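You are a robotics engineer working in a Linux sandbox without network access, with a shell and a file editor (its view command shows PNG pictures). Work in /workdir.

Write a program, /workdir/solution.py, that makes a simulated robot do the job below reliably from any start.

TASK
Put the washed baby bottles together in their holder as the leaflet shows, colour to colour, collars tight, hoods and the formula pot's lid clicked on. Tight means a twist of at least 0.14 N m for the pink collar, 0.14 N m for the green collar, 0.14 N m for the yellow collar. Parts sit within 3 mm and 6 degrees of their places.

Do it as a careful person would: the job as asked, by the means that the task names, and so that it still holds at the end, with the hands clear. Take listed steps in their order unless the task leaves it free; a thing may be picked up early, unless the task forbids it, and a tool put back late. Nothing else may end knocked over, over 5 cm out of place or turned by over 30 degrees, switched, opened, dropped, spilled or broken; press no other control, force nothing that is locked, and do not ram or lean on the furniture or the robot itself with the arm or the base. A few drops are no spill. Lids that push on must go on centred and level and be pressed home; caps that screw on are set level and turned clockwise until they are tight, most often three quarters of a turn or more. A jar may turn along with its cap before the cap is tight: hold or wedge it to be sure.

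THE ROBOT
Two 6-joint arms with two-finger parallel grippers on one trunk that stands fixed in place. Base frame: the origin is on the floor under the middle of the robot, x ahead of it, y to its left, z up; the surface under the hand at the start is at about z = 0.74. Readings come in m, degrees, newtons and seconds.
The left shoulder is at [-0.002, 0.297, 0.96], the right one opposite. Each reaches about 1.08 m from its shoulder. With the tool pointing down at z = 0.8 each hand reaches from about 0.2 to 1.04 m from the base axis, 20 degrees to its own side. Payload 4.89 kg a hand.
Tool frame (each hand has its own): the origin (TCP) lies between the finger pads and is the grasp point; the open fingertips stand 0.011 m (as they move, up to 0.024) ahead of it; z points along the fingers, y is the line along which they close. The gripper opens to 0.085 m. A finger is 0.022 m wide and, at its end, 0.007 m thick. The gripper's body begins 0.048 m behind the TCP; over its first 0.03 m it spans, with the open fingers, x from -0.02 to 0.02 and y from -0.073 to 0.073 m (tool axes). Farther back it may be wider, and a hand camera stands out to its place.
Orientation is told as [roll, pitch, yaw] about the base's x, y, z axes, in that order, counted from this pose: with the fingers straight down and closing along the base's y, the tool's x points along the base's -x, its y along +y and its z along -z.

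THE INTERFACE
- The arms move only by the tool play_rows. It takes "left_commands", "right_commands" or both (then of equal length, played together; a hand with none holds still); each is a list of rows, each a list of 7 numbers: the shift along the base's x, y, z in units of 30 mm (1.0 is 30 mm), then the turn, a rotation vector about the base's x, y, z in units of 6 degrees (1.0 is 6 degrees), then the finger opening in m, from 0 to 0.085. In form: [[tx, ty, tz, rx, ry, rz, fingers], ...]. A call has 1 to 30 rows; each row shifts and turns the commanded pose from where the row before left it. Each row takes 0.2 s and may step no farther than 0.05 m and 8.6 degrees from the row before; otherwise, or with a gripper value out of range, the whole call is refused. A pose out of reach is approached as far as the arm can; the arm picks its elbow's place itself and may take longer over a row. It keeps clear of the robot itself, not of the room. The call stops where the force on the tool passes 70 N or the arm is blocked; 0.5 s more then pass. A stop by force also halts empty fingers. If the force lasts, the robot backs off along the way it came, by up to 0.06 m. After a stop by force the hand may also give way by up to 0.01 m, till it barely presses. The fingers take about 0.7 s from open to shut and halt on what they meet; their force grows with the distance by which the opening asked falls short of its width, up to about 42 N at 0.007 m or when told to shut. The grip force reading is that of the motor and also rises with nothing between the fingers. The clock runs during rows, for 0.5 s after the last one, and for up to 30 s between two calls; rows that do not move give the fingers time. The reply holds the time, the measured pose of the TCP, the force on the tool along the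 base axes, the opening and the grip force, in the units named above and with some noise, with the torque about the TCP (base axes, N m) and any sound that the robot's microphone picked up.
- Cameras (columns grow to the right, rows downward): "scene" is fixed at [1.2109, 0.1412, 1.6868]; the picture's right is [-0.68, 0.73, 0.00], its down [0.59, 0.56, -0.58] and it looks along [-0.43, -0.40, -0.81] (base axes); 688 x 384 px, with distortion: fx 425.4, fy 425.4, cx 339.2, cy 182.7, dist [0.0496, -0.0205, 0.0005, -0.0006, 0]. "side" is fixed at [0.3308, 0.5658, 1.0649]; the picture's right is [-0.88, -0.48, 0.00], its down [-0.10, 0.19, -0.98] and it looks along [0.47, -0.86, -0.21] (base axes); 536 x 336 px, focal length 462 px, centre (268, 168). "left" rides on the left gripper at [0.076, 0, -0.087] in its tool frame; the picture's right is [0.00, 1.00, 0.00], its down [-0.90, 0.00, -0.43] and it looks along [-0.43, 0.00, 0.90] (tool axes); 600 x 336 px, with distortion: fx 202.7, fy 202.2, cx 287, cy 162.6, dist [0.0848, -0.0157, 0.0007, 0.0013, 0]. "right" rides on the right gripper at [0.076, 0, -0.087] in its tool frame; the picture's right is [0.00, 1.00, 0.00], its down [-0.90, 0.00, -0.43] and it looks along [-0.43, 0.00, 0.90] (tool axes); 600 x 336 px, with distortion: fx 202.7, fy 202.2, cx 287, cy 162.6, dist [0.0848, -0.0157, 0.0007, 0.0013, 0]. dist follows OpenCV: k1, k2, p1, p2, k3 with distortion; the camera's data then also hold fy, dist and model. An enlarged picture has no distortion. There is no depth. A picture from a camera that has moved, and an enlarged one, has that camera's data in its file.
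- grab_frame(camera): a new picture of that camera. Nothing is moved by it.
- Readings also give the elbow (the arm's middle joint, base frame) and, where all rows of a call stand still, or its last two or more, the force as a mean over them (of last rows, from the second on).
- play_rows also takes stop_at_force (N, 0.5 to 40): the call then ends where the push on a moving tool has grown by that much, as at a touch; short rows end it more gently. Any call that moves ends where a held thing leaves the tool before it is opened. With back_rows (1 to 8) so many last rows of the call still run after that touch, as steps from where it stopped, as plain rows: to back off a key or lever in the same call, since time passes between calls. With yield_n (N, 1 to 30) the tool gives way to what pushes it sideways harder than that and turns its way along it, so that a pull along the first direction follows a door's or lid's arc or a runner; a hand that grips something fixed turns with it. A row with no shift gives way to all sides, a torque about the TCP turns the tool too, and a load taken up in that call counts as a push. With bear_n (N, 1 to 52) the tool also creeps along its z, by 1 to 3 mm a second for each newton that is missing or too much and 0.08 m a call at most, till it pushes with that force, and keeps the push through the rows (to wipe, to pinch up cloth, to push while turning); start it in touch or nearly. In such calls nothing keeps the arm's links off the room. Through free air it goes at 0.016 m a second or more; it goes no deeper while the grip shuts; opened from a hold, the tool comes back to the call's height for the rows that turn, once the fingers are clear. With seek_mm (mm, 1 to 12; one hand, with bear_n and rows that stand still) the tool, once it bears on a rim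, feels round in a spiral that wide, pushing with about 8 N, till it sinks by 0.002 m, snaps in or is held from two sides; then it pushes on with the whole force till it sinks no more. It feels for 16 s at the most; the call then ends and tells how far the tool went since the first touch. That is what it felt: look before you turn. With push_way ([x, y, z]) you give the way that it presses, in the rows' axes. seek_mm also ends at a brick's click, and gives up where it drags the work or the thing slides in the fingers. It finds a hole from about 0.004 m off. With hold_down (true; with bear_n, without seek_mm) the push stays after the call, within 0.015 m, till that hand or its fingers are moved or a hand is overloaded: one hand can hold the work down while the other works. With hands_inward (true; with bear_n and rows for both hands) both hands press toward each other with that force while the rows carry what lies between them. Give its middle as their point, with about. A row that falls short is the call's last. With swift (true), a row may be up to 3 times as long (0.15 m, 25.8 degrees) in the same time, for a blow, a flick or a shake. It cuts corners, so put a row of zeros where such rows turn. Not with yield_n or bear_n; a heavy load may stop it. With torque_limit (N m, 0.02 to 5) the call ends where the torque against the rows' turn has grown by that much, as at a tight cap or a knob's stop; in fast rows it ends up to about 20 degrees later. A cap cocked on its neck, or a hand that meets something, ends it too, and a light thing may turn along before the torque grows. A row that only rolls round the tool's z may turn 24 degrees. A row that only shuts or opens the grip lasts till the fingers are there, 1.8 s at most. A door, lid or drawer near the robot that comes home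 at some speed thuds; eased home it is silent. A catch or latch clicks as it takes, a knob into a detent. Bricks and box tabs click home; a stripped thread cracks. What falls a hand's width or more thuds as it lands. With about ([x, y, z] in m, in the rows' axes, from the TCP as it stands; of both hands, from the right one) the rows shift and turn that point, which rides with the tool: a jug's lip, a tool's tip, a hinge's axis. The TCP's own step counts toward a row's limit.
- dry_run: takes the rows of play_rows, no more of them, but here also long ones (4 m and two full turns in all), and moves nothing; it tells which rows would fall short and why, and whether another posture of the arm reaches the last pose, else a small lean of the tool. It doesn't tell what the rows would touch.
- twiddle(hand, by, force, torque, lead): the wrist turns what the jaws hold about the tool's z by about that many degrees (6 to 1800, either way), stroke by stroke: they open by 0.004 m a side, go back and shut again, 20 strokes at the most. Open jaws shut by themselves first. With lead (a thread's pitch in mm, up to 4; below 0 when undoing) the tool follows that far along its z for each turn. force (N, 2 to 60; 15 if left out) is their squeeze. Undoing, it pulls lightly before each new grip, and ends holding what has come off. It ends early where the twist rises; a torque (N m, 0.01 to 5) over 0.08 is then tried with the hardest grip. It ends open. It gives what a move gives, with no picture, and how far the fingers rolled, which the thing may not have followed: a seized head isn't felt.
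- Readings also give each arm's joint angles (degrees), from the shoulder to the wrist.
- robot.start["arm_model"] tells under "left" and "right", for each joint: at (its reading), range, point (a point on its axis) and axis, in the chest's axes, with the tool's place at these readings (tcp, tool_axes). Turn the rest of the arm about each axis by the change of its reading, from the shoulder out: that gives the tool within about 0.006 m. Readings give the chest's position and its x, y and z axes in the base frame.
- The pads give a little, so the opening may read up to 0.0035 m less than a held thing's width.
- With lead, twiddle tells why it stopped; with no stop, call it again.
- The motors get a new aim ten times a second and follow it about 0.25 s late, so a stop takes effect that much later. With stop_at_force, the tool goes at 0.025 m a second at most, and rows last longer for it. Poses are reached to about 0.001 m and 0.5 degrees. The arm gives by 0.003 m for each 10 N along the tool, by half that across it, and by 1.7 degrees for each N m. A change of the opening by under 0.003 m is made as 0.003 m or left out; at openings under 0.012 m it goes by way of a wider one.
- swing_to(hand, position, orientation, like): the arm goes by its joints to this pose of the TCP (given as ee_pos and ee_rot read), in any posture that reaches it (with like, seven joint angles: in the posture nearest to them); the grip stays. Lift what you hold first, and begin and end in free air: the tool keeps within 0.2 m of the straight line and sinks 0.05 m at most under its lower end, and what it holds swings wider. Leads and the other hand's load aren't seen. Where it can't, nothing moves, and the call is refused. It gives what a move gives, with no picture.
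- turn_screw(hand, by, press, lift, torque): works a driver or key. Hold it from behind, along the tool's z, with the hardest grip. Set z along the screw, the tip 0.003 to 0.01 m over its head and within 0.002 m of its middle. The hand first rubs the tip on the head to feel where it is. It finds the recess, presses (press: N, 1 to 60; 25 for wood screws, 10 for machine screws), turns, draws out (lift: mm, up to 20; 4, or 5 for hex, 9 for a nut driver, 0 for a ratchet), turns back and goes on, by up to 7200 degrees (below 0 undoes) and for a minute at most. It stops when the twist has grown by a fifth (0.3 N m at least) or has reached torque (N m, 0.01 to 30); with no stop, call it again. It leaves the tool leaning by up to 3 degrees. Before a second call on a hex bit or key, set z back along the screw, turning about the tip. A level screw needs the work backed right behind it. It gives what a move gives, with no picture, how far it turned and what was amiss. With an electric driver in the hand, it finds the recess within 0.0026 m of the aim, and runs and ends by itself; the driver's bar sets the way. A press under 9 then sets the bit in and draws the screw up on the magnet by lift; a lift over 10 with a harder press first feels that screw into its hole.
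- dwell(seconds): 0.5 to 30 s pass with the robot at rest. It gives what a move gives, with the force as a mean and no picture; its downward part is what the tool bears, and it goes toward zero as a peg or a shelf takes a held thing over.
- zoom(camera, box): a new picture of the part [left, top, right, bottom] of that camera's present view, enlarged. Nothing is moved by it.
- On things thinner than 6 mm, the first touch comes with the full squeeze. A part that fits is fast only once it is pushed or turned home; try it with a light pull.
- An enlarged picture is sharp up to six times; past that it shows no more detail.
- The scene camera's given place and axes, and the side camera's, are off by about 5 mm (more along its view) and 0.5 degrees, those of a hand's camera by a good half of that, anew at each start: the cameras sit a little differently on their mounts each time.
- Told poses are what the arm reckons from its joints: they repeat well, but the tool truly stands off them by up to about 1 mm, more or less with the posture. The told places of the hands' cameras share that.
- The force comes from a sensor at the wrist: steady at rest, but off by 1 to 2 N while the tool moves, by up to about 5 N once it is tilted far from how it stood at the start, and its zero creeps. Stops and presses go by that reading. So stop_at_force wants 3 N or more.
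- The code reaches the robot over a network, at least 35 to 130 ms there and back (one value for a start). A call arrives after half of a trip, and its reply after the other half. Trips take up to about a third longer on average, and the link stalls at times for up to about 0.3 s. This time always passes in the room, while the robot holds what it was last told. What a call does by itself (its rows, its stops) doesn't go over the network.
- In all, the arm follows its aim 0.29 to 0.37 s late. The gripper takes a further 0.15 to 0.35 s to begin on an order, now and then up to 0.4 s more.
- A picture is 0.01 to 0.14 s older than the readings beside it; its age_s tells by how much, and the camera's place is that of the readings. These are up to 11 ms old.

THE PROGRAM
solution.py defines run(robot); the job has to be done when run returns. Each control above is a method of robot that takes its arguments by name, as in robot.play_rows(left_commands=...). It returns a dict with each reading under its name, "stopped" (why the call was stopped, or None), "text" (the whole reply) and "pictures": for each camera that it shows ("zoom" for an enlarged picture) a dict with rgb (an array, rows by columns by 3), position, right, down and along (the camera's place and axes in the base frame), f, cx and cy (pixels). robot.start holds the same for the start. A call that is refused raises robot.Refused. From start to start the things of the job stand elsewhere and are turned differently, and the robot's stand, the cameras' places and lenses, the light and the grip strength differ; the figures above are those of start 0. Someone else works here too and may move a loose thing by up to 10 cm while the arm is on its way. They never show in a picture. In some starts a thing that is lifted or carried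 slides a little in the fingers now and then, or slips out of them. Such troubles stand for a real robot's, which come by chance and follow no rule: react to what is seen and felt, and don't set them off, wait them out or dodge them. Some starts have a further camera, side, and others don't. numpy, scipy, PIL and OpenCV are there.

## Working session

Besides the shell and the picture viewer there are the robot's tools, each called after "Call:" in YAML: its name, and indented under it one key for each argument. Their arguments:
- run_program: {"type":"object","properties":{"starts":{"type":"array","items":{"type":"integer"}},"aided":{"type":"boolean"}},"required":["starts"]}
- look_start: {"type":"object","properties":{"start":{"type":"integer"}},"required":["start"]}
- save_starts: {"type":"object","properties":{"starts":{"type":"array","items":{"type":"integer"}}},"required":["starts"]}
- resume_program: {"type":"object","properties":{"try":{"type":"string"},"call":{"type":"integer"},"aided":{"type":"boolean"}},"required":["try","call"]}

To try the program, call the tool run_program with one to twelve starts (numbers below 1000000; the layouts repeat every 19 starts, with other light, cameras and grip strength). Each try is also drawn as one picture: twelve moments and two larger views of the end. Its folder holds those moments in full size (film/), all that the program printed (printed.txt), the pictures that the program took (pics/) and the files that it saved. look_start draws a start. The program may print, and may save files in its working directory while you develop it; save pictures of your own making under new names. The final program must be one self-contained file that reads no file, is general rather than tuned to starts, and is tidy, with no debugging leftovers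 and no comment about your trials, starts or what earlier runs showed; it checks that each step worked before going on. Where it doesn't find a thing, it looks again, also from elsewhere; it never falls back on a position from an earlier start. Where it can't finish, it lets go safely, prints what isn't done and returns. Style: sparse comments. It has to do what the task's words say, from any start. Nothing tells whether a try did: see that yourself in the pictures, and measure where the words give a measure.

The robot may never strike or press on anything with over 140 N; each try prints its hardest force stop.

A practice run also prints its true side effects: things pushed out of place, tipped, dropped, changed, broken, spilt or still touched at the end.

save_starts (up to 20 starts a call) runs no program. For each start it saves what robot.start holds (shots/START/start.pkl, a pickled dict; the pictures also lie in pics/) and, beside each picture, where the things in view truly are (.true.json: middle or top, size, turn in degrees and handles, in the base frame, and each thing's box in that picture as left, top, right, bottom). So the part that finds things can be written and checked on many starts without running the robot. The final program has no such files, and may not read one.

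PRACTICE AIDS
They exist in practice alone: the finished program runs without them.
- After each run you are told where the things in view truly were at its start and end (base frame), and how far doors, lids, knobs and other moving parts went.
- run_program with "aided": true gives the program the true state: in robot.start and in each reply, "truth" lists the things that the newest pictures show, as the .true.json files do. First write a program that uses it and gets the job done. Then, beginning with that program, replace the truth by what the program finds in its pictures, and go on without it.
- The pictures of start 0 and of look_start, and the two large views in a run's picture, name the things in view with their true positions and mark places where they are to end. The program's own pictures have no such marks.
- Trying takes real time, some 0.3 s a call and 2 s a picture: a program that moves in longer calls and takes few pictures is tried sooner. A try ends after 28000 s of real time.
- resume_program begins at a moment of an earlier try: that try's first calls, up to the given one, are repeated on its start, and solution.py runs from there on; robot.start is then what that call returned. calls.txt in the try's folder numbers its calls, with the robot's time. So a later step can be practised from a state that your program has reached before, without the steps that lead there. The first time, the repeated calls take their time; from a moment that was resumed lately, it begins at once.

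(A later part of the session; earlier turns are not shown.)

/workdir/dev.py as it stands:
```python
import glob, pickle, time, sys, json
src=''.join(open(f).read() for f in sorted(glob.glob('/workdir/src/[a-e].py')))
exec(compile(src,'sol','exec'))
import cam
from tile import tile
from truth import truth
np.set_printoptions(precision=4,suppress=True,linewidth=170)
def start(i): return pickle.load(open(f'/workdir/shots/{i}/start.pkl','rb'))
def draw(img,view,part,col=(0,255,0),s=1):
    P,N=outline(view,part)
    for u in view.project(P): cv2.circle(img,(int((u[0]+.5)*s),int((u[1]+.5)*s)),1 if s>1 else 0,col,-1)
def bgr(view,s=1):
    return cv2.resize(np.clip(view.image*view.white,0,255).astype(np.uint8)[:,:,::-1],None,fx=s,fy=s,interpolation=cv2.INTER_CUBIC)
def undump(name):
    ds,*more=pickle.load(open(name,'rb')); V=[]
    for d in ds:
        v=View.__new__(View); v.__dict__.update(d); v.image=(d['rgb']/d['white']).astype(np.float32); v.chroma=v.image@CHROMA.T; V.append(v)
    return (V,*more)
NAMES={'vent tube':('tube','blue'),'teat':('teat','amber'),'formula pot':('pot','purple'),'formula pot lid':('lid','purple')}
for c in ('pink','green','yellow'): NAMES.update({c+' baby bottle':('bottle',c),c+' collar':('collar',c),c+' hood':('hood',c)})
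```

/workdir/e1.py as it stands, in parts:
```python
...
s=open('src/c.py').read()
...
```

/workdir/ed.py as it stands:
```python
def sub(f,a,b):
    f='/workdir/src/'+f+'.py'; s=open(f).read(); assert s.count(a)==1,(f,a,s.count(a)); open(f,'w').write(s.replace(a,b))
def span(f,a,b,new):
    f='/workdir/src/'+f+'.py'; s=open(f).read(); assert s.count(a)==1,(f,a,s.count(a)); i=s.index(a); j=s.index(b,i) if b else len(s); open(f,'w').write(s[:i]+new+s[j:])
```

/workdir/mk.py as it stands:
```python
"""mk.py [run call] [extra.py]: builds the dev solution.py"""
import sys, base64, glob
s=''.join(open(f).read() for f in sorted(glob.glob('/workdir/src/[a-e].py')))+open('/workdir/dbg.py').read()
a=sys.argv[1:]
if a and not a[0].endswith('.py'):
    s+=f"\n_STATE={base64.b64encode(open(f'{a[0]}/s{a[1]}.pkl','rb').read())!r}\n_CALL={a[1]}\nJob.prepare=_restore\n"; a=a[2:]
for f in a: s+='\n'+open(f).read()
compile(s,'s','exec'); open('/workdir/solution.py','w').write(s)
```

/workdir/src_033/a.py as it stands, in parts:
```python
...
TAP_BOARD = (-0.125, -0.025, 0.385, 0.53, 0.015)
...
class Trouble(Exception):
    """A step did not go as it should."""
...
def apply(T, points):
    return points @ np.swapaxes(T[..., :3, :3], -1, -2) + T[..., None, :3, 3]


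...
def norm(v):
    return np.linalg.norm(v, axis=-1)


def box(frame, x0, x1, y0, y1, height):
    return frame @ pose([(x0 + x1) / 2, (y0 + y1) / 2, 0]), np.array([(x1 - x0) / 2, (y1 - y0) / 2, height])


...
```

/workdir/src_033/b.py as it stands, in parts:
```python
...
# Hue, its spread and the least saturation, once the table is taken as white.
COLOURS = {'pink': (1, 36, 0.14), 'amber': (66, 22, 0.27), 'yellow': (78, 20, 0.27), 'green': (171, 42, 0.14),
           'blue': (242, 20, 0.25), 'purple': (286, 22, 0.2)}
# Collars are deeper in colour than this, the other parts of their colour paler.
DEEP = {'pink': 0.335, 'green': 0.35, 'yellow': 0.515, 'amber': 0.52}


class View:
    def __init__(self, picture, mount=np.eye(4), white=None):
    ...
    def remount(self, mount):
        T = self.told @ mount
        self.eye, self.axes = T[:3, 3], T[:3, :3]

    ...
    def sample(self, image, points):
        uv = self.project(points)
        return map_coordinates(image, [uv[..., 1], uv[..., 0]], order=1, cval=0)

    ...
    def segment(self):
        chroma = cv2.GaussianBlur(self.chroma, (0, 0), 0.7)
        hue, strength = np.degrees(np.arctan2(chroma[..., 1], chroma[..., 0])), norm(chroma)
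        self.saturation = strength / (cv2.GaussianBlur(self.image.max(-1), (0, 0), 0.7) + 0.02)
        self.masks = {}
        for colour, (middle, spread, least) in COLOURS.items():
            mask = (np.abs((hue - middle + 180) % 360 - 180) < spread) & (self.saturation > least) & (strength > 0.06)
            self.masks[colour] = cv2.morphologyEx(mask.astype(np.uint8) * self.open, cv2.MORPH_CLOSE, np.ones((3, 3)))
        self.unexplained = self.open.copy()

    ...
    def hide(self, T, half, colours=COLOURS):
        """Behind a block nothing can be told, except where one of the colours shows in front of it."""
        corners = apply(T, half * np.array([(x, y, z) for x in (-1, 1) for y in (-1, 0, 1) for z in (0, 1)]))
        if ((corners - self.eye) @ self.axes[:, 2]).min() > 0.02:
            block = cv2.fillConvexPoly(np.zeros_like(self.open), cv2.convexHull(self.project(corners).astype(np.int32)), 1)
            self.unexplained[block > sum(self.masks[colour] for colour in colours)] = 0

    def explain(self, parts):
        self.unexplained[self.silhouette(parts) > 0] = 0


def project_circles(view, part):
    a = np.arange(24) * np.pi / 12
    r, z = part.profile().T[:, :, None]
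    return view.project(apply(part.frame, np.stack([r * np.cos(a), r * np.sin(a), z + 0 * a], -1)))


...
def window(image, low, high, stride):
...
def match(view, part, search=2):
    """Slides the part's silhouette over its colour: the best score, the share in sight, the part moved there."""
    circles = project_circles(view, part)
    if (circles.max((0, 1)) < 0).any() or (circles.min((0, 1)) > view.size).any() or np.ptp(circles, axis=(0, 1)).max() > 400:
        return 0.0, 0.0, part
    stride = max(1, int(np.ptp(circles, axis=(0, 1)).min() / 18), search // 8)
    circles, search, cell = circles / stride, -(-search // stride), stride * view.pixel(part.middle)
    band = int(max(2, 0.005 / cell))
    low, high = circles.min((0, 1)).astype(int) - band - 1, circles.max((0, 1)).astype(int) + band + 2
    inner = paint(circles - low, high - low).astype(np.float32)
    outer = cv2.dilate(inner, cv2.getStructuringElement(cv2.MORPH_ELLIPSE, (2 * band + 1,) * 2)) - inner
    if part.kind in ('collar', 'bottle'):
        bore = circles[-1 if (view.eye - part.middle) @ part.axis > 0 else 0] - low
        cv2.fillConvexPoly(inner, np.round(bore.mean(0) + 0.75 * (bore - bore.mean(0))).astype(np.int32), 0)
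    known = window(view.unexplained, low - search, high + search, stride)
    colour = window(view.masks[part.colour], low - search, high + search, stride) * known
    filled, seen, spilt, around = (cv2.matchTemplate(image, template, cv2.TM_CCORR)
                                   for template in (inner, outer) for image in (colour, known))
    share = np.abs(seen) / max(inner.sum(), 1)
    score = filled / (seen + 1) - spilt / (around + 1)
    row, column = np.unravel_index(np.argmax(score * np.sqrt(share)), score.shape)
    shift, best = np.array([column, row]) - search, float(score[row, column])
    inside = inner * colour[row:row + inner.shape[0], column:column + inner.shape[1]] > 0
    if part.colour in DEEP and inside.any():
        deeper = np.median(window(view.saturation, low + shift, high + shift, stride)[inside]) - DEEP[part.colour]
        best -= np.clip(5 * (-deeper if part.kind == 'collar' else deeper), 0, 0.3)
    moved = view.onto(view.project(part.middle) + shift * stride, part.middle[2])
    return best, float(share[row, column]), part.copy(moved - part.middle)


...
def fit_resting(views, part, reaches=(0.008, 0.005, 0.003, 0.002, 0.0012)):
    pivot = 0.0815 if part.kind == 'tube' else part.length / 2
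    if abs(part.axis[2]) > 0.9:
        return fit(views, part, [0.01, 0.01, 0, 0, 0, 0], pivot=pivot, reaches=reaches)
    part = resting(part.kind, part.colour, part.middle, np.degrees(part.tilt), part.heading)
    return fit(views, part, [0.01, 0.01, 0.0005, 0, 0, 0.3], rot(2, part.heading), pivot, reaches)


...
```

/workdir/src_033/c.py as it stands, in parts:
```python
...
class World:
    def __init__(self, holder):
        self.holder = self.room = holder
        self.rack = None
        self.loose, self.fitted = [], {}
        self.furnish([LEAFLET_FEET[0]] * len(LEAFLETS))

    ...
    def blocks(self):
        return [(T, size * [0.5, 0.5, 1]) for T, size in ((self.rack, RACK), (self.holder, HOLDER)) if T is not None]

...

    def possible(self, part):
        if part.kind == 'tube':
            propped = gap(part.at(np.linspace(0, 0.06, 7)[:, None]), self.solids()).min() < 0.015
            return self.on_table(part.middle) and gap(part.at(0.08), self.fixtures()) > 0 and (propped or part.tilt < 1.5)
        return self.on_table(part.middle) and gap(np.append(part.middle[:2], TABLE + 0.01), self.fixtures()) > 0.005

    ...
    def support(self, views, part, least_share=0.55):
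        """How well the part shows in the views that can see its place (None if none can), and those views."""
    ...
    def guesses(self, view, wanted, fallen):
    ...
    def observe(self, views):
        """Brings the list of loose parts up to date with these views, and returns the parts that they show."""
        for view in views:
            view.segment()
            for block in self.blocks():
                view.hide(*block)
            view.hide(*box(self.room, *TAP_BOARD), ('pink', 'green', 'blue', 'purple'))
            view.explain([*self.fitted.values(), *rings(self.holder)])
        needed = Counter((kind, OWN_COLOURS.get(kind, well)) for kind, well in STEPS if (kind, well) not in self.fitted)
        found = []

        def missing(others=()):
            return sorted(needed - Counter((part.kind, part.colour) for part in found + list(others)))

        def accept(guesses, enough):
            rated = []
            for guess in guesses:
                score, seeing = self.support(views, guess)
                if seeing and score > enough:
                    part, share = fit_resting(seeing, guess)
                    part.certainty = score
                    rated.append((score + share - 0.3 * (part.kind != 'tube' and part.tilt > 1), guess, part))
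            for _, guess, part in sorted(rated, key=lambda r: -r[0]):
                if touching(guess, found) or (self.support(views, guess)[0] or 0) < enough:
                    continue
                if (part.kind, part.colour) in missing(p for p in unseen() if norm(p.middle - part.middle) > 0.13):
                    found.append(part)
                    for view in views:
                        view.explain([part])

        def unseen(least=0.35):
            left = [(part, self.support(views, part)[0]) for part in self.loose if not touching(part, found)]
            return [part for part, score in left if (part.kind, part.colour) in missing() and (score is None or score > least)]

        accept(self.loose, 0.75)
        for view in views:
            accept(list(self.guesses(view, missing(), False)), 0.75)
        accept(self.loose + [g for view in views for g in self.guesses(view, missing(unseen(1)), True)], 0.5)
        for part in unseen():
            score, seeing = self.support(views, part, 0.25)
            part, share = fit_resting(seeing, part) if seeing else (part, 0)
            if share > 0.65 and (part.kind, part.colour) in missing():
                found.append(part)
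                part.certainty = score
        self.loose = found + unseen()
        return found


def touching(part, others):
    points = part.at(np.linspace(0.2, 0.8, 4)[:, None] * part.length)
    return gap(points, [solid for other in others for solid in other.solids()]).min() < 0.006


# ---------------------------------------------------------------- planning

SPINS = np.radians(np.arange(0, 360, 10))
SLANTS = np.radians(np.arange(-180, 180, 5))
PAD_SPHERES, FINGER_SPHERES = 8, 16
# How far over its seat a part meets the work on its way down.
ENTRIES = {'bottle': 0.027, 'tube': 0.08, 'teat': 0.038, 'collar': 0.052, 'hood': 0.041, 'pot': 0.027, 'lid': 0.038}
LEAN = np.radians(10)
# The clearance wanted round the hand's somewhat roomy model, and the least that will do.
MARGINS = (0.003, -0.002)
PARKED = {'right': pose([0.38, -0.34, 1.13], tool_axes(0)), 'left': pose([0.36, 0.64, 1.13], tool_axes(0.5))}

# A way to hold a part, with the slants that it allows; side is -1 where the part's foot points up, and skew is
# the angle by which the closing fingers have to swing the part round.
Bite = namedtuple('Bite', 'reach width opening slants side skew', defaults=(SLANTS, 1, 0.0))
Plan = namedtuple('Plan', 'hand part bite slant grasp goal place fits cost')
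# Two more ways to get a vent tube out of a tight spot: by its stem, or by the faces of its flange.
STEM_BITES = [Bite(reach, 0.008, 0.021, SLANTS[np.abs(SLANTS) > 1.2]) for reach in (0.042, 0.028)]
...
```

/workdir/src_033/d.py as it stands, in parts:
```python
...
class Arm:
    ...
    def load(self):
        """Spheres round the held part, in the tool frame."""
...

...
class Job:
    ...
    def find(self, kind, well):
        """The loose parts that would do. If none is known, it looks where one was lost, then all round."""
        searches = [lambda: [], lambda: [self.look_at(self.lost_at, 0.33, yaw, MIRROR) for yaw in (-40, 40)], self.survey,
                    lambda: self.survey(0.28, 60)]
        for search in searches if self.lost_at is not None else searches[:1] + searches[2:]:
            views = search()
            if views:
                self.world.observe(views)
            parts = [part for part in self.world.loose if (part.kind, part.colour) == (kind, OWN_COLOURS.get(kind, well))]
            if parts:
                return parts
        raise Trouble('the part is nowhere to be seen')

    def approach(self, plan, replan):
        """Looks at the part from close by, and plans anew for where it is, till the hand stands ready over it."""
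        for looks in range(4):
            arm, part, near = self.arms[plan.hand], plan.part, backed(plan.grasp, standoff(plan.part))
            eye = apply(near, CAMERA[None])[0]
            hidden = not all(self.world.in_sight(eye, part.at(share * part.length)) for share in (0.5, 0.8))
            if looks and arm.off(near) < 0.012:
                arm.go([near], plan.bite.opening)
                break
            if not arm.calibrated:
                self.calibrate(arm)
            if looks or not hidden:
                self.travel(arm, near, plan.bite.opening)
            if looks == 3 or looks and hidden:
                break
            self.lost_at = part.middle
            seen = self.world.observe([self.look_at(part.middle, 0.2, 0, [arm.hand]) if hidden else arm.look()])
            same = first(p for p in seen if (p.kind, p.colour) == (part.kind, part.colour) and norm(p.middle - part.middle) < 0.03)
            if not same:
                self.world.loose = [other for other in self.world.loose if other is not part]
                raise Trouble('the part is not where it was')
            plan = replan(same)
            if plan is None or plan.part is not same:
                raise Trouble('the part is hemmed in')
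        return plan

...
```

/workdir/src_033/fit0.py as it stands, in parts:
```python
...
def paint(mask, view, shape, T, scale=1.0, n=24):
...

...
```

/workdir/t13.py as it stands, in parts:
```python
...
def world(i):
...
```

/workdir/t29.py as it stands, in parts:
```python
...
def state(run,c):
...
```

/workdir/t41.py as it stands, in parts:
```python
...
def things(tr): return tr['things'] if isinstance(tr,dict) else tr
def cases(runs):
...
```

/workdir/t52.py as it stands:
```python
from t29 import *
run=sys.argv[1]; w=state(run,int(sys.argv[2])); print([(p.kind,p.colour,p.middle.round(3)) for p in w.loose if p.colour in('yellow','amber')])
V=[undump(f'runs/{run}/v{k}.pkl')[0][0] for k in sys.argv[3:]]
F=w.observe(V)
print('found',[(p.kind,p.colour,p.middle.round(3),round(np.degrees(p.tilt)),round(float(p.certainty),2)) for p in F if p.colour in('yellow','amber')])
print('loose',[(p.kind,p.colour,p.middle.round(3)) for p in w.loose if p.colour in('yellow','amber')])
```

View /workdir/v/a.png

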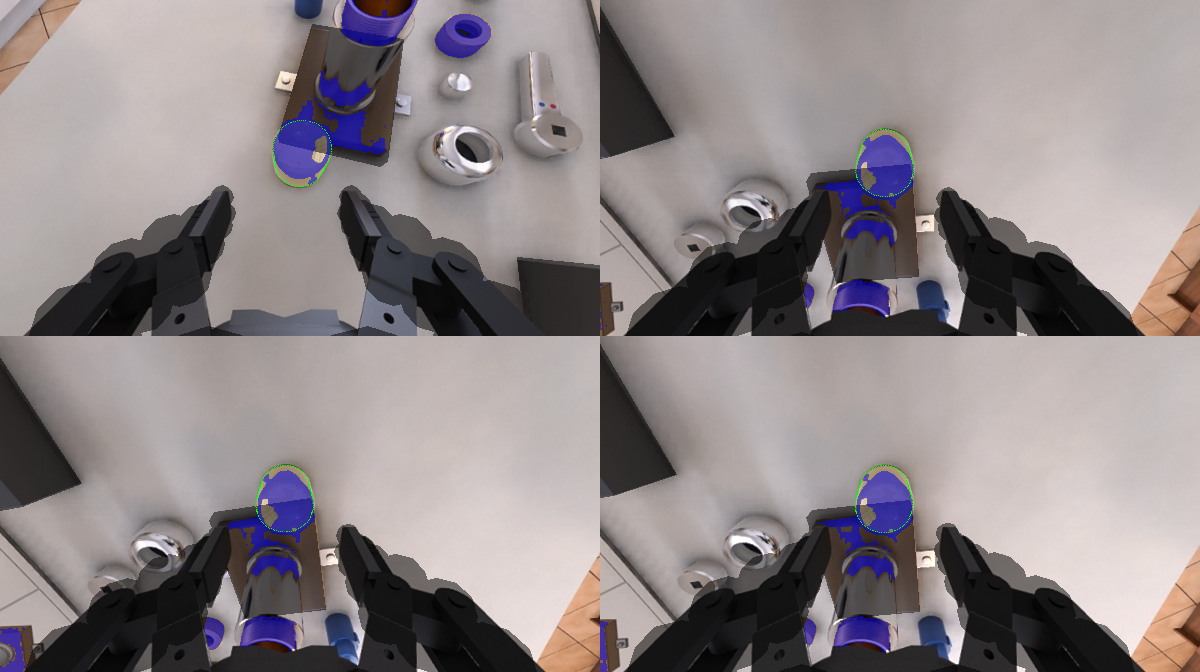

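```bash
cd /workdir; grep -n certainty src/[a-d].py | cut -c1-150; cat > t54.py <<'E'
"""replays the first survey of runs, against truth"""
from t41 import *
for i,f in enumerate(sorted(sum((glob.glob(f'runs/{r}*/log.txt') for r in sys.argv[2:]),[]))):
    if i%2!=int(sys.argv[1]): continue
    run=f.split('/')[1]; S=sorted(int(g.split('/s')[-1][:-4]) for g in glob.glob(f'runs/{run}/s[0-9]*.pkl'))
    if not S or S[0]>80: continue
    d=pickle.load(open(f'runs/{run}/s{S[0]}.pkl','rb')); w=state(run,S[0]); w.loose=[]; w.fitted={}; w.holder=w.room
    D=[undump(f'runs/{run}/v{k}.pkl') for k in range(10)]; V=[x[0][0] for x in D]
    for v in V[:4]: v.remount(d['arms']['right'][0])
    T={}
    for x in D:
        for t in things(x[3] or []):
            if t['name'] in NAMES: T[t['name'],tuple(np.round(t['centre'],2))]=t
    t0=time.time(); F=w.observe(V); out=[]
    for p in F:
        ts=[t for t in T.values() if NAMES[t['name']]==(p.kind,p.colour)]
        if not ts:
            if p.kind!='lid': out.append((p.kind,p.colour,'no truth'))
            continue
        e=min(norm(np.array(t['centre'])-p.middle) for t in ts)
        if e>0.01: out.append((p.kind,p.colour,p.middle.round(3),round(1000*e),round(np.degrees(p.tilt)),round(float(p.certainty),2)))
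    print(run,len(F),'%.1fs'%(time.time()-t0),out,flush=True)
E
(python t54.py 0 033 031 > v/o0.txt & python t54.py 1 033 031 > v/o1.txt; wait); cat v/o0.txt v/o1.txt
```

```text
src/a.py:130:        self.kind, self.colour, self.hidden, self.certainty = kind, colour, hidden, 0.0
src/c.py:116:                    part.certainty = score
src/c.py:139:                part.certainty = score
src/d.py:254:        note('take', plan.hand, part.kind, part.colour, part.middle, part.certainty, versus(arm, part), 'open', bite.opening, 'slant', np
031_start0 17 1.6s []
031_start11 17 6.8s []
031_start15 17 2.3s []
031_start3 17 4.1s []
033_start0 17 3.1s []
033_start20 17 3.4s []
033_start24 17 3.6s []
033_start28 17 1.5s []
033_start32 17 2.4s []
033_start35 17 2.9s []
031_start10 17 2.3s []
031_start12 17 5.2s []
031_start2 17 5.9s []
031_start7 17 1.7s []
033_start10 17 3.2s []
033_start23 17 3.3s []
033_start25 17 1.5s []
033_start3 17 3.9s []
033_start33 17 1.6s []
033_start7 17 1.7s []
```

```bash
cd /workdir; cat > e9.py <<'E'
from ed import *
span('c',"        def accept(guesses, enough):","\n\ndef touching",'''        def unseen(least=0.35):
            left = [(part, self.support(views, part)[0]) for part in self.loose if not touching(part, found)]
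            return [part for part, score in left if (part.kind, part.colour) in missing() and (score is None or score > least)]

        def keep(part):
            found.append(part)
            for view in views:
                view.explain([part])

        def accept(guesses, enough):
            rated = []
            for guess in guesses:
                score, seeing = self.support(views, guess)
                if seeing and score > enough:
                    part, share = fit_resting(seeing, guess)
                    part.certainty = score
                    rated.append((score + share - 0.3 * (part.kind != 'tube' and part.tilt > 1), guess, part))
            for _, guess, part in sorted(rated, key=lambda r: -r[0]):
                if touching(guess, found) or (self.support(views, guess)[0] or 0) < enough:
                    continue
                if (part.kind, part.colour) in missing(p for p in unseen() if norm(p.middle - part.middle) > 0.13):
                    keep(part)

        def accept_glimpsed(parts):
            for part in parts:
                seeing = self.support(views, part, 0.2)[1]
                part, share = fit_resting(seeing, part) if seeing else (part, 0)
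                score = self.support(seeing, part, 0.2)[0] or 0
                if score + 2 * share > 1.7 and (part.kind, part.colour) in missing():
                    part.certainty = score
                    keep(part)

        accept(self.loose, 0.75)
        accept_glimpsed(unseen(1))
        for view in views:
            accept(list(self.guesses(view, missing(), False)), 0.75)
        accept(self.loose + [g for view in views for g in self.guesses(view, missing(unseen(1)), True)], 0.5)
        accept_glimpsed(unseen())
        self.loose = found + unseen()
        return found
''')
sub('c',"        self.loose, self.fitted = [], {}\n","        self.loose, self.fitted, self.disproved = [], {}, []\n")
sub('c',"""    def possible(self, part):
""","""    def possible(self, part):
        if sum(other.kind == part.kind and norm(other.middle - part.middle) < 0.03 for other in self.disproved) > 1:
            return False
""")
sub('d',"""                self.world.loose = [other for other in self.world.loose if other is not part]
""","""                self.world.loose = [other for other in self.world.loose if other is not part]
                self.world.disproved.append(part)
""")
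sub('d',"""                return parts
        raise Trouble('the part is nowhere""","""                return parts
        self.world.disproved.clear()
        raise Trouble('the part is nowhere""")
E
python e9.py; python t52.py 033_start7 304 50 51; python t52.py 033_start32 570 57; python t53.py 033_start32 583 57 62 67 72; ls runs/033_start33/s*pkl | tr '\n' ' '; sed -n 60,74p runs/033_start33/log.txt | cut -c1-140
```

```text
[('collar', 'yellow', array([ 0.763, -0.492,  0.75 ])), ('teat', 'amber', array([ 0.937, -0.358,  0.759])), ('teat', 'amber', array([0.718, 0.165, 0.75 ]))]
found [('collar', 'yellow', array([ 0.763, -0.492,  0.75 ]), 0, 0.94), ('teat', 'amber', array([ 0.937, -0.358,  0.759]), 0, 0.88), ('teat', 'amber', array([0.718, 0.165, 0.75 ]), 110, 0.75)]
loose [('collar', 'yellow', array([ 0.763, -0.492,  0.75 ])), ('teat', 'amber', array([ 0.937, -0.358,  0.759])), ('teat', 'amber', array([0.718, 0.165, 0.75 ]))]
[('hood', 'yellow', array([0.657, 0.207, 0.763]))]
found [('hood', 'yellow', array([0.655, 0.209, 0.763]), 90, 0.56)]
loose [('hood', 'yellow', array([0.655, 0.209, 0.763]))]
57 (np.float32(0.7037037), 0.58423912525177) 0.7037037014961243 True True 0.6375838926174496 0.36526328
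[('hood', array([0.656, 0.213, 0.763]), np.float64(7.104338864529982e-10), np.float64(0.7037037014961243))]
62 (np.float32(0.8121547), 0.49180328845977783) None True True 0.6375838926174496 0.3727049
[('hood', array([0.656, 0.213, 0.763]), np.float64(8.191086450419627e-10), np.float64(0.7819148898124695))]
67 (np.float32(0.7604234), 0.4903581142425537) None True True 0.6241610738255033 0.37198827
[('hood', array([0.656, 0.213, 0.763]), np.float64(5.84523042818881e-10), np.float64(0.7438942790031433))]
72 (np.float32(0.74731183), 0.5) None True True 0.6644295302013423 0.37265095
[('hood', array([0.656, 0.214, 0.763]), np.float64(7.500225038496615e-10), np.float64(0.7354497313499451))]
runs/033_start33/s102.pkl runs/033_start33/s128.pkl runs/033_start33/s144.pkl runs/033_start33/s170.pkl runs/033_start33/s200.pkl runs/033_start33/s21.pkl runs/033_start33/s223.pkl runs/033_start33/s231.pkl runs/033_start33/s246.pkl runs/033_start33/s276.pkl runs/033_start33/s351.pkl runs/033_start33/s40.pkl runs/033_start33/s422.pkl runs/033_start33/s481.pkl runs/033_start33/s505.pkl runs/033_start33/s528.pkl runs/033_start33/s552.pkl runs/033_start33/s572.pkl runs/033_start33/s59.pkl runs/033_start33/s76.pkl 200/v29   track 0.8975 [0.002 0.401]
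200/v29   confirm teat 0.8438 [-0.042 0.296] err [0.6, -1.8, 0.0] tilt 0/0
203/v30 take right teat amber [0.602 -0.265 0.759] 0.9168 err [0.8, -1.6, 0.0] tilt 0/0 open 0.053 slant 0 True 
208/v30   width 0.022 6.4
211/v31   track 0.9907 [-1.1 0.014]
211/v31   confirm tube 0.8182 [0.579 -0.731] err [1.4, -2.0, 0.5] tilt 0/0
211/v31   hole [-0.534 0.617] err [0.8, -1.4, 0.5] tilt 0/0
211/v31   in hand 0.5714 0.8597 [0.536 0.536 1.06] prior err [0.2, -2.1, -2.4] tilt 0/2 fit err [0.7, -1.5, -1.3] tilt 2/2
218/v31   lowered 0.008731 0.022
220/v31   flange -0.002009 0 [1.1 0.600 1.5]
223/v32   track 0.9956 [0.203 0.076]
223/v32   confirm teat 0.9043 [0.047 0.212] err [1.1, -1.1, 0.0] tilt 0/0
225/v33 TROUBLE yellow ('teat',) the part is not where it was
231/v35   track 0.9984 [-0.363 0.033]
231/v35   confirm teat 0.8638 [0.753 0.040] err [0.1, -1.7, -0.0] tilt 0/0
```

```bash
cd /workdir; cat > e9.py <<'E'
from ed import *
sub('c',"""        accept(self.loose + [g for view in views for g in self.guesses(view, missing(unseen(1)), True)], 0.5)
""","""        wanted = missing(unseen(1))
        accept(self.loose + [g for view in views for fallen in (False, True) for g in self.guesses(view, wanted, fallen)], 0.5)
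""")
E
python e9.py; python t52.py 033_start7 288 50 51; python t52.py 033_start32 570 57; for k in 24 27 30; do python t52.py 033_start33 200 $k; done;  python t52.py 033_start33 170 27; python t52.py 033_start33 144 24;  python t52.py 033_start33 21 10 | head -1; grep take runs/033_start33/log.txt | cut -c1-90 | head -12
```

```text
[('teat', 'amber', array([ 0.698, -0.023,  0.759])), ('hood', 'yellow', array([0.715, 0.185, 0.763])), ('teat', 'amber', array([ 0.938, -0.358,  0.759])), ('collar', 'yellow', array([ 0.764, -0.491,  0.75 ]))]
found [('collar', 'yellow', array([ 0.763, -0.492,  0.75 ]), 0, 0.94), ('teat', 'amber', array([ 0.937, -0.358,  0.759]), 0, 0.86), ('hood', 'yellow', array([0.714, 0.182, 0.763]), 0, 0.91)]
loose [('collar', 'yellow', array([ 0.763, -0.492,  0.75 ])), ('teat', 'amber', array([ 0.937, -0.358,  0.759])), ('hood', 'yellow', array([0.714, 0.182, 0.763])), ('teat', 'amber', array([ 0.698, -0.023,  0.759]))]
[('hood', 'yellow', array([0.657, 0.207, 0.763]))]
found [('hood', 'yellow', array([0.655, 0.209, 0.763]), 90, 0.56)]
loose [('hood', 'yellow', array([0.655, 0.209, 0.763]))]
[('teat', 'amber', array([0.604, 0.017, 0.759])), ('teat', 'amber', array([ 0.602, -0.265,  0.759])), ('hood', 'yellow', array([0.593, 0.043, 0.763])), ('collar', 'yellow', array([ 0.514, -0.468,  0.75 ]))]
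found [('teat', 'amber', array([ 0.602, -0.265,  0.759]), 0, 0.88), ('hood', 'yellow', array([0.593, 0.043, 0.763]), 0, 0.82)]
loose [('teat', 'amber', array([ 0.602, -0.265,  0.759])), ('hood', 'yellow', array([0.593, 0.043, 0.763])), ('collar', 'yellow', array([ 0.514, -0.468,  0.75 ]))]
[('teat', 'amber', array([0.604, 0.017, 0.759])), ('teat', 'amber', array([ 0.602, -0.265,  0.759])), ('hood', 'yellow', array([0.593, 0.043, 0.763])), ('collar', 'yellow', array([ 0.514, -0.468,  0.75 ]))]
found [('hood', 'yellow', array([0.597, 0.046, 0.763]), 0, 0.81), ('teat', 'amber', array([0.462, 0.099, 0.759]), 0, 0.94)]
loose [('hood', 'yellow', array([0.597, 0.046, 0.763])), ('teat', 'amber', array([0.462, 0.099, 0.759])), ('teat', 'amber', array([ 0.602, -0.265,  0.759])), ('collar', 'yellow', array([ 0.514, -0.468,  0.75 ]))]
[('teat', 'amber', array([0.604, 0.017, 0.759])), ('teat', 'amber', array([ 0.602, -0.265,  0.759])), ('hood', 'yellow', array([0.593, 0.043, 0.763])), ('collar', 'yellow', array([ 0.514, -0.468,  0.75 ]))]
found [('teat', 'amber', array([ 0.602, -0.265,  0.759]), 0, 0.92)]
loose [('teat', 'amber', array([ 0.602, -0.265,  0.759])), ('teat', 'amber', array([0.604, 0.017, 0.759])), ('hood', 'yellow', array([0.593, 0.043, 0.763])), ('collar', 'yellow', array([ 0.514, -0.468,  0.75 ]))]
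[('teat', 'amber', array([ 0.602, -0.265,  0.759])), ('hood', 'yellow', array([0.593, 0.043, 0.763])), ('teat', 'amber', array([0.46 , 0.097, 0.759])), ('collar', 'yellow', array([ 0.514, -0.468,  0.75 ]))]
found [('teat', 'amber', array([0.462, 0.099, 0.759]), 0, 0.93), ('hood', 'yellow', array([0.597, 0.046, 0.763]), 0, 0.81)]
loose [('teat', 'amber', array([0.462, 0.099, 0.759])), ('hood', 'yellow', array([0.597, 0.046, 0.763])), ('teat', 'amber', array([ 0.602, -0.265,  0.759])), ('collar', 'yellow', array([ 0.514, -0.468,  0.75 ]))]
[('teat', 'amber', array([ 0.603, -0.266,  0.759])), ('hood', 'yellow', array([0.594, 0.044, 0.763])), ('teat', 'amber', array([0.46 , 0.097, 0.759])), ('collar', 'yellow', array([ 0.514, -0.468,  0.75 ]))]
found [('teat', 'amber', array([ 0.602, -0.265,  0.759]), 0, 0.88), ('hood', 'yellow', array([0.593, 0.043, 0.763]), 0, 0.8)]
loose [('teat', 'amber', array([ 0.602, -0.265,  0.759])), ('hood', 'yellow', array([0.593, 0.043, 0.763])), ('teat', 'amber', array([0.46 , 0.097, 0.759])), ('collar', 'yellow', array([ 0.514, -0.468,  0.75 ]))]
[('teat', 'amber', array([ 0.619, -0.643,  0.759])), ('teat', 'amber', array([ 0.602, -0.265,  0.759])), ('hood', 'yellow', array([0.595, 0.045, 0.763])), ('bottle', 'yellow', array([ 0.518, -0.235,  0.795])), ('collar', 'yellow', array([ 0.512, -0.468,  0.75 ])), ('teat', 'amber', array([0.46 , 0.098, 0.759]))]
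24/v10 take right bottle pink [0.872 -0.542 0.795] 0.8599 err [0.3, -1.7, 0.0] tilt 0/0 op
43/v12 take right bottle green [0.711 0.059 0.795] 0.8133 err [1.8, -1.1, -0.0] tilt 0/0 o
62/v14 take right bottle yellow [0.520 -0.234 0.795] 0.6953 err [1.1, -2.2, 0.0] tilt 0/0 
80/v16 take right tube blue [0.455 -0.139 0.751] 0.8506 err [0.8, -1.0, -0.1] tilt 80/80 o
105/v19 take right tube blue [0.596 -0.102 0.751] 0.8955 err [0.6, -1.8, 0.2] tilt 80/80 o
131/v22 take right tube blue [0.808 -0.142 0.751] 0.8741 err [1.1, -2.2, -0.0] tilt 80/80 
147/v24 take right tube blue [0.560 -0.162 0.751] 0.85 err [-0.5, -2.0, 0.3] tilt 80/81 op
173/v27 take right teat amber [0.462 0.099 0.759] 0.9284 err [1.4, -2.2, -0.0] tilt 0/0 op
203/v30 take right teat amber [0.602 -0.265 0.759] 0.9168 err [0.8, -1.6, 0.0] tilt 0/0 op
234/v36 take right teat amber [0.617 -0.643 0.759] 0.8604 err [0.4, -0.6, -0.0] tilt 0/0 o
249/v38 take right teat amber [0.560 -0.162 0.759] 0.9286 err [1.7, -1.1, 0.0] tilt 0/0 op
279/v41 take right collar pink [0.687 -0.036 0.750] 0.8356 err [1.1, -0.9, 0.0] tilt 0/0 o
```

```bash
cd /workdir; cat > t55.py <<'E'
from t29 import *
w=state('033_start32',570); V,T,held,tr=undump('runs/033_start32/v57.pkl'); v=V[0]
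v.segment()
for b in w.blocks(): v.hide(*b)
v.hide(*box(w.room,*TAP_BOARD),('pink','green','blue','purple'))
for p in w.loose+[g for f in (0,1) for g in w.guesses(v,[('hood','yellow')],f)]:
    q,s=fit_resting(V,p); print(p.middle.round(3),round(np.degrees(p.tilt)),match(v,p)[:2],q.middle.round(3),s,match(v,q)[:2])
E
python t55.py
```

```text
[ 0.683 -0.495  0.747] 0 (0.0, 0.0) [ 0.683 -0.495  0.747] 0.0 (0.0, 0.0)
[ 0.983 -0.467  0.771] 0 (0.0, 0.0) [ 0.983 -0.467  0.771] 0.0 (0.0, 0.0)
[0.657 0.207 0.763] 90 (np.float32(0.5567766), 0.6921119689941406) [0.655 0.209 0.763] 0.24305555555555555 (np.float32(0.61044174), 0.6492146849632263)
[0.656 0.213 0.763] 0 (np.float32(0.7526263), 0.5338753461837769) [0.656 0.213 0.763] 0.6375838926174496 (np.float32(0.68161434), 0.6065573692321777)
[0.656 0.213 0.763] 0 (np.float32(0.7526263), 0.5338753461837769) [0.656 0.213 0.763] 0.6375838926174496 (np.float32(0.68161434), 0.6065573692321777)
[0.659 0.221 0.763] 90 (np.float32(0.7539651), 0.5316804647445679) [0.659 0.221 0.763] 0.3125 (np.float32(0.74607533), 0.534246563911438)
[0.657 0.232 0.765] 90 (np.float32(0.60364115), 0.35087719559669495) [0.657 0.232 0.765] 0.2838709677419355 (np.float32(0.5885042), 0.3476070463657379)
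```

```bash
cd /workdir; cat > t55.py <<'E'
from t41 import *
for f in sorted(glob.glob('runs/033*/log.txt')+glob.glob('runs/030*/log.txt')):
    run=f.split('/')[1]; S=sorted(int(g.split('/s')[-1][:-4]) for g in glob.glob(f'runs/{run}/s[0-9]*.pkl')); w=state(run,S[0])
    H=[];Y=[]
    for k in range(10):
        V,T,held,tr=undump(f'runs/{run}/v{k}.pkl'); v=V[0]
        ch=cv2.GaussianBlur(v.chroma,(0,0),0.7); hue=np.degrees(np.arctan2(ch[...,1],ch[...,0])); v.segment()
        x,y=np.meshgrid(np.arange(-0.12,-0.03,0.004),np.arange(0.39,0.525,0.004)); P=apply(w.room,np.c_[x.ravel(),y.ravel(),0*x.ravel()+0.015])
        ok=(v.sample(v.saturation,P)>0.27)&(v.sample(v.saturation,P)<0.6)&(v.sample(v.open,P)>0); H+=list(v.sample(hue,P)[ok])
        for p in w.loose:
            if (p.kind,p.colour)==('hood','yellow') and (w.support(V,p)[0] or 0)>0.7:
                m=paint(project_circles(v,p),v.size)*v.open*(v.saturation>0.27); Y+=list(hue[m>0])
    print(run,'wood',np.percentile(H,[10,50,80,90]).round() if H else None,'hood',np.percentile(Y,[10,30,50,90]).round() if Y else None)
E
python t55.py
```

```text
030_start0 wood [56. 59. 60. 61.] hood [75. 76. 77. 80.]
030_start10 wood [55. 58. 60. 62.] hood [76. 77. 78. 81.]
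030_start11 wood [57. 59. 60. 61.] hood [74. 76. 76. 80.]
030_start12 wood [56. 59. 61. 62.] hood [76. 77. 78. 82.]
030_start15 wood [56. 59. 61. 63.] hood [76. 77. 77. 79.]
030_start16 wood [ 57.  61.  65. 162.] hood [79. 81. 82. 87.]
030_start17 wood [56. 59. 61. 62.] hood [76. 77. 79. 80.]
030_start18 wood [56. 59. 61. 62.] hood [77. 79. 80. 83.]
030_start2 wood [57. 60. 62. 64.] hood [76. 77. 78. 81.]
030_start3 wood [-115.   59.   61.   62.] hood [77. 78. 79. 82.]
030_start7 wood [54. 58. 61. 63.] hood [74. 75. 77. 79.]
030_start8 wood [56. 58. 60. 66.] hood [74. 75. 76. 80.]
033_start0 wood [56. 59. 61. 62.] hood [76. 77. 78. 81.]
033_start10 wood [55. 59. 61. 62.] hood [77. 78. 78. 81.]
033_start20 wood [57. 60. 63. 75.] hood [75. 76. 76. 78.]
033_start23 wood [56. 60. 62. 63.] hood [75. 76. 78. 81.]
033_start24 wood [57. 59. 61. 62.] hood [76. 77. 77. 78.]
033_start25 wood [56. 58. 60. 61.] hood [75. 76. 77. 79.]
033_start28 wood [56. 60. 62. 74.] hood [79. 80. 81. 83.]
033_start3 wood [-115.   58.   61.   62.] hood [77. 78. 79. 82.]
033_start32 wood [56. 59. 69. 78.] hood None
033_start33 wood [57. 60. 62. 63.] hood [75. 76. 77. 79.]
033_start35 wood [57. 60. 63. 75.] hood [76. 77. 78. 81.]
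033_start7 wood [54. 58. 61. 63.] hood [74. 75. 76. 79.]
```

```bash
cd /workdir; cat > t55.py <<'E'
from t41 import *
from collections import defaultdict
for f in sorted(glob.glob('runs/033*/log.txt')+glob.glob('runs/030*/log.txt')):
    run=f.split('/')[1]; S=sorted(int(g.split('/s')[-1][:-4]) for g in glob.glob(f'runs/{run}/s[0-9]*.pkl')); w=state(run,S[0])
    Y=defaultdict(list)
    for k in range(10):
        V,T,held,tr=undump(f'runs/{run}/v{k}.pkl'); v=V[0]
        ch=cv2.GaussianBlur(v.chroma,(0,0),0.7); hue=np.degrees(np.arctan2(ch[...,1],ch[...,0])); v.segment()
        for p in w.loose:
            if p.colour in ('yellow','amber') and (w.support(V,p)[0] or 0)>0.6:
                m=paint(project_circles(v,p),v.size)*v.open*(v.saturation>0.27); Y[p.kind].append(np.median(hue[m>0]))
    print(run,*[f'{k} {min(y):.0f}-{max(y):.0f}' for k,y in sorted(Y.items())])
E
python t55.py
```

```text
030_start0 bottle 75-76 collar 74-75 hood 76-78 teat 64-65
030_start10 bottle 75-79 collar 75-76 hood 77-80 teat 62-67
030_start11 bottle 75-78 collar 74-74 hood 76-79 teat 63-64
030_start12 bottle 75-77 collar 75-76 hood 77-80 teat 63-66
030_start15 bottle 76-85 collar 75-76 hood 77-79 teat 62-66
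030_start16 bottle 75-79 collar 75-76 hood 78-82 teat 63-67
030_start17 bottle 75-78 collar 73-75 hood 78-79 teat 64-65
030_start18 bottle 76-79 collar 73-74 hood 78-81 teat 63-65
030_start2 bottle 75-78 collar 76-77 hood 77-79 teat 62-69
030_start3 bottle 80-80 collar 77-77 hood 78-81 teat 62-66
030_start7 bottle 74-78 collar 75-75 hood 76-77 teat 64-65
030_start8 bottle 74-78 collar 75-76 hood 75-78 teat 64-65
033_start0 bottle 76-77 collar 74-75 hood 77-79 teat 64-65
033_start10 bottle 76-80 collar 75-75 hood 77-80 teat 61-66
033_start20 bottle 75-79 collar 75-76 hood 76-76 teat 64-66
033_start23 bottle 75-82 collar 75-77 hood 76-80 teat 65-67
033_start24 bottle 75-82 collar 74-75 hood 77-80 teat 64-66
033_start25 bottle 75-82 collar 73-75 hood 76-79 teat 65-67
033_start28 bottle 77-84 collar 75-76 hood 81-81 teat 64-66
033_start3 bottle 80-80 collar 76-77 hood 78-81 teat 63-66
033_start32 bottle 78-83 collar 73-75 hood 78-78 teat 64-66
033_start33 bottle 75-82 collar 75-76 hood 76-79 teat 65-66
033_start35 bottle 75-77 collar 74-74 hood 77-79 teat 63-66
033_start7 bottle 74-77 collar 75-75 hood 76-77 teat 63-65
```

```bash
cd /workdir; cat > e9.py <<'E'
from ed import *
sub('b',"'yellow': (78, 20, 0.27)","'yellow': (80, 15, 0.27)")
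sub('b',"""'amber': 0.52}
""","""'amber': 0.52}
# The hue that parts amber from yellow.
AMBER_LIMIT = 70.5
""")
sub('b',"""        hue, strength = np.degrees(np.arctan2(chroma[..., 1], chroma[..., 0])), norm(chroma)
""","""        self.hue, strength = np.degrees(np.arctan2(chroma[..., 1], chroma[..., 0])), norm(chroma)
""")
sub('b',"mask = (np.abs((hue - middle","mask = (np.abs((self.hue - middle")
sub('b',"""        deeper = np.median(window(view.saturation, low + shift, high + shift, stride)[inside]) - DEEP[part.colour]
        best -= np.clip(5 * (-deeper if part.kind == 'collar' else deeper), 0, 0.3)
""","""        depth, hue = (np.median(window(image, low + shift, high + shift, stride)[inside])
                      for image in (view.saturation, view.hue))
        best -= np.clip(5 * (depth - DEEP[part.colour]) * (-1 if part.kind == 'collar' else 1), 0, 0.3)
        best -= np.clip(0.08 * (hue - AMBER_LIMIT) * {'amber': 1, 'yellow': -1}.get(part.colour, 0), 0, 0.4)
""")
sub('c',"view.hide(*box(self.room, *TAP_BOARD), ('pink', 'green', 'blue', 'purple'))","view.hide(*box(self.room, *TAP_BOARD), set(COLOURS) - {'amber'})")
E
python e9.py; python t52.py 033_start7 304 50 51; python t52.py 033_start32 570 57; (python t54.py 0 033 031 030 > v/o0.txt & python t54.py 1 033 031 030 > v/o1.txt; wait); cat v/o0.txt v/o1.txt | grep -v "17 .* \[\]"; cat v/o0.txt v/o1.txt | wc -l
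```

```text
[('collar', 'yellow', array([ 0.763, -0.492,  0.75 ])), ('teat', 'amber', array([ 0.937, -0.358,  0.759])), ('teat', 'amber', array([0.718, 0.165, 0.75 ]))]
found [('collar', 'yellow', array([ 0.763, -0.492,  0.75 ]), 0, 0.94), ('teat', 'amber', array([ 0.937, -0.358,  0.759]), 0, 0.88)]
loose [('collar', 'yellow', array([ 0.763, -0.492,  0.75 ])), ('teat', 'amber', array([ 0.937, -0.358,  0.759])), ('teat', 'amber', array([0.718, 0.165, 0.75 ]))]
[('hood', 'yellow', array([0.657, 0.207, 0.763]))]
found [('hood', 'yellow', array([0.656, 0.213, 0.763]), 0, 0.81)]
loose [('hood', 'yellow', array([0.656, 0.213, 0.763]))]
32
```

```bash
cd /workdir; (python t42.py 0 033 031 > v/o0.txt & python t42.py 1 033 031 > v/o1.txt; wait); cat v/o0.txt v/o1.txt
```

```text
033_start20 28 collar green err 252 tilt 0 0 0.63 
033_start32 25 hood yellow err 1 tilt 90 0 0.86 
2 652 [0.0906 0.2787 0.6788]
031_start0 35 collar yellow err 17 tilt 0 0 0.79 
031_start15 77 pot purple err 10 tilt 0 90 0.79 TARGET
033_start10 23 hood green err 32 tilt 0 0 0.7 
033_start28 48 pot purple err 13 tilt 90 0 0.55 
033_start32 39 hood yellow err 5 tilt 90 0 0.97 
033_start32 54 hood yellow err 14 tilt 90 0 0.75 
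033_start35 16 pot purple err 28 tilt 0 0 0.58 
7 694 [0.1008 0.319  0.8464]
```

```bash
cd /workdir; cat > t56.py <<'E'
from t41 import *
from collections import defaultdict
part=int(sys.argv[1]); D=defaultdict(list)
for i,(run,c,k,hand,kind,col) in enumerate(cases(sys.argv[2:])):
    if i%2!=part: continue
    S=[int(f.split('/s')[-1][:-4]) for f in glob.glob(f'runs/{run}/s[0-9]*.pkl')]
    if not S or min(S)>c: continue
    w=state(run,c); V,T,held,tr=undump(f'runs/{run}/v{k}.pkl')
    for p in w.observe(V):
        ts=[t for t in things(tr) if NAMES.get(t['name'])==(p.kind,p.colour)]
        if not ts: continue
        t=min(ts,key=lambda t:norm(np.array(t['centre'])-p.middle)); e=norm(np.array(t['centre'])-p.middle)
        sh=fit_resting(V,p)[1]; tgt=(p.kind,p.colour)==(kind,col) and norm(p.middle-T[:3,3])<0.16
        if e>0.012 or abs(t['tilt']-np.degrees(p.tilt))>20: print('BAD',run,k,p.kind,round(float(p.certainty),2),round(sh,2),tgt)
        else: D[p.kind,tgt,p.kind!='tube' and p.tilt>1].append((p.certainty,sh))
for k,v in sorted(D.items()): print(k,len(v),np.percentile(v,[0,5,25,50],axis=0).T.round(2).tolist())
E
(python t56.py 0 033 031 > v/o0.txt & python t56.py 1 033 031 > v/o1.txt; wait); cat v/o0.txt v/o1.txt | sed 's/np.True_/T/g; s/np.False_/F/g'
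```

```text
BAD 033_start20 28 collar 0.63 0.77 False
BAD 033_start32 25 hood 0.86 0.55 False
('bottle', False, F) 11 [[0.53, 0.58, 0.71, 0.79], [0.67, 0.68, 0.74, 0.81]]
('bottle', T, F) 38 [[0.64, 0.66, 0.72, 0.79], [0.61, 0.77, 0.85, 0.92]]
('collar', False, F) 114 [[0.61, 0.77, 0.87, 0.91], [0.5, 0.71, 0.86, 0.89]]
('collar', T, F) 37 [[0.79, 0.8, 0.84, 0.87], [0.69, 0.72, 0.81, 0.87]]
('hood', False, F) 120 [[0.56, 0.71, 0.83, 0.89], [0.48, 0.66, 0.88, 0.95]]
('hood', T, F) 29 [[0.74, 0.76, 0.86, 0.87], [0.66, 0.68, 0.75, 0.86]]
('pot', False, F) 31 [[0.53, 0.68, 0.84, 0.88], [0.45, 0.58, 0.84, 0.93]]
('pot', T, F) 18 [[0.67, 0.73, 0.81, 0.86], [0.75, 0.88, 0.96, 0.99]]
('pot', T, T) 1 [[0.89, 0.89, 0.89, 0.89], [0.89, 0.89, 0.89, 0.89]]
('teat', False, F) 61 [[0.78, 0.8, 0.84, 0.86], [0.66, 0.85, 0.91, 0.93]]
('teat', False, T) 1 [[0.81, 0.81, 0.81, 0.81], [0.98, 0.98, 0.98, 0.98]]
('teat', T, F) 35 [[0.86, 0.87, 0.91, 0.92], [0.87, 0.88, 0.91, 0.94]]
('teat', T, T) 1 [[0.92, 0.92, 0.92, 0.92], [0.95, 0.95, 0.95, 0.95]]
('tube', False, False) 51 [[0.63, 0.73, 0.79, 0.84], [0.45, 0.54, 0.73, 0.82]]
('tube', T, False) 43 [[0.78, 0.82, 0.85, 0.87], [0.42, 0.77, 0.82, 0.85]]
BAD 031_start0 35 collar 0.79 0.17 False
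BAD 031_start15 77 pot 0.79 0.36 True
BAD 033_start10 23 hood 0.7 0.57 False
BAD 033_start28 48 pot 0.55 0.34 False
BAD 033_start32 39 hood 0.97 0.8 False
BAD 033_start32 54 hood 0.75 0.54 False
BAD 033_start35 16 pot 0.58 0.42 False
('bottle', False, F) 18 [[0.48, 0.5, 0.82, 0.85], [0.67, 0.68, 0.73, 0.81]]
('bottle', T, F) 34 [[0.65, 0.67, 0.74, 0.78], [0.56, 0.72, 0.82, 0.91]]
('collar', False, F) 108 [[0.66, 0.77, 0.87, 0.9], [0.18, 0.63, 0.85, 0.89]]
('collar', T, F) 32 [[0.71, 0.81, 0.83, 0.86], [0.65, 0.66, 0.76, 0.84]]
('hood', False, F) 142 [[0.0, 0.7, 0.83, 0.89], [0.58, 0.69, 0.88, 0.95]]
('hood', T, F) 32 [[0.72, 0.72, 0.82, 0.87], [0.64, 0.67, 0.78, 0.85]]
('pot', False, F) 43 [[0.57, 0.75, 0.85, 0.89], [0.59, 0.71, 0.83, 0.95]]
('pot', T, F) 12 [[0.57, 0.67, 0.84, 0.86], [0.91, 0.93, 0.97, 0.98]]
('pot', T, T) 2 [[0.78, 0.79, 0.82, 0.86], [0.91, 0.91, 0.93, 0.94]]
('teat', False, F) 69 [[0.68, 0.76, 0.82, 0.86], [0.64, 0.72, 0.86, 0.91]]
('teat', T, F) 40 [[0.87, 0.88, 0.91, 0.92], [0.85, 0.89, 0.92, 0.94]]
('teat', T, T) 1 [[0.85, 0.85, 0.85, 0.85], [0.96, 0.96, 0.96, 0.96]]
('tube', False, False) 52 [[0.0, 0.71, 0.8, 0.84], [0.47, 0.6, 0.77, 0.85]]
('tube', T, False) 50 [[0.75, 0.79, 0.85, 0.88], [0.61, 0.74, 0.8, 0.85]]
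```

```bash
cd /workdir; cat > e9.py <<'E'
from ed import *
sub('c',"def accept(guesses, enough):","def accept(guesses, enough, least_fit):")
sub('c',"""                    rated.append((score + share - 0.3 * (part.kind != 'tube' and part.tilt > 1), guess, part))
""","""                    if share >= least_fit:
                        rated.append((score + share - 0.3 * (part.kind != 'tube' and part.tilt > 1), guess, part))
""")
sub('c',"accept(self.loose, 0.75)","accept(self.loose, 0.75, 0.6)")
sub('c',"missing(), False)), 0.75)","missing(), False)), 0.75, 0.6)")
sub('c',"""        accept(self.loose + [g for view in views for fallen in (False, True) for g in self.guesses(view, wanted, fallen)], 0.5)
""","""        guesses = [guess for view, fallen in product(views, (False, True)) for guess in self.guesses(view, wanted, fallen)]
        accept(self.loose + guesses, 0.5, 0.1)
""")
E
python e9.py; (python t54.py 0 033 031 030 > v/o0.txt & python t54.py 1 033 031 030 > v/o1.txt; wait); cat v/o0.txt v/o1.txt | tr '\n' ';'; (python t42.py 0 033 031 > v/o0.txt & python t42.py 1 033 031 > v/o1.txt; wait); cat v/o0.txt v/o1.txt
```

```text
030_start0 17 1.5s [];030_start11 17 7.8s [];030_start15 17 3.4s [];030_start17 17 2.7s [];030_start2 17 10.0s [];030_start7 17 1.7s [];031_start0 17 1.6s [];031_start11 17 9.0s [];031_start15 17 2.4s [];031_start3 17 4.3s [];033_start0 17 2.9s [];033_start20 17 2.1s [];033_start24 17 4.0s [];033_start28 17 1.5s [];033_start32 17 1.4s [];033_start35 17 18.0s [];030_start10 17 7.1s [];030_start12 17 8.3s [];030_start16 17 2.5s [];030_start18 17 6.2s [];030_start3 17 4.6s [];030_start8 17 5.9s [];031_start10 17 9.1s [];031_start12 17 6.4s [];031_start2 17 7.9s [];031_start7 17 1.7s [];033_start10 17 11.3s [];033_start23 17 3.6s [];033_start25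 17 1.5s [];033_start3 17 4.2s [];033_start33 17 10.5s [];033_start7 17 1.6s [];033_start20 28 collar green err 252 tilt 0 0 0.63 
033_start32 25 hood yellow err 1 tilt 90 0 0.86 
2 652 [0.0873 0.2754 1.2515]
031_start0 35 collar yellow err 17 tilt 0 0 0.79 
033_start10 23 hood green err 32 tilt 0 0 0.7 
033_start28 48 pot purple err 13 tilt 90 0 0.55 
033_start32 39 hood yellow err 5 tilt 90 0 0.97 
033_start35 16 pot purple err 28 tilt 0 0 0.58 
5 694 [0.0965 0.3116 0.9707]
```

```bash
cd /workdir; python mk.py runs/033_start7 327
```

```text
(no output)
```

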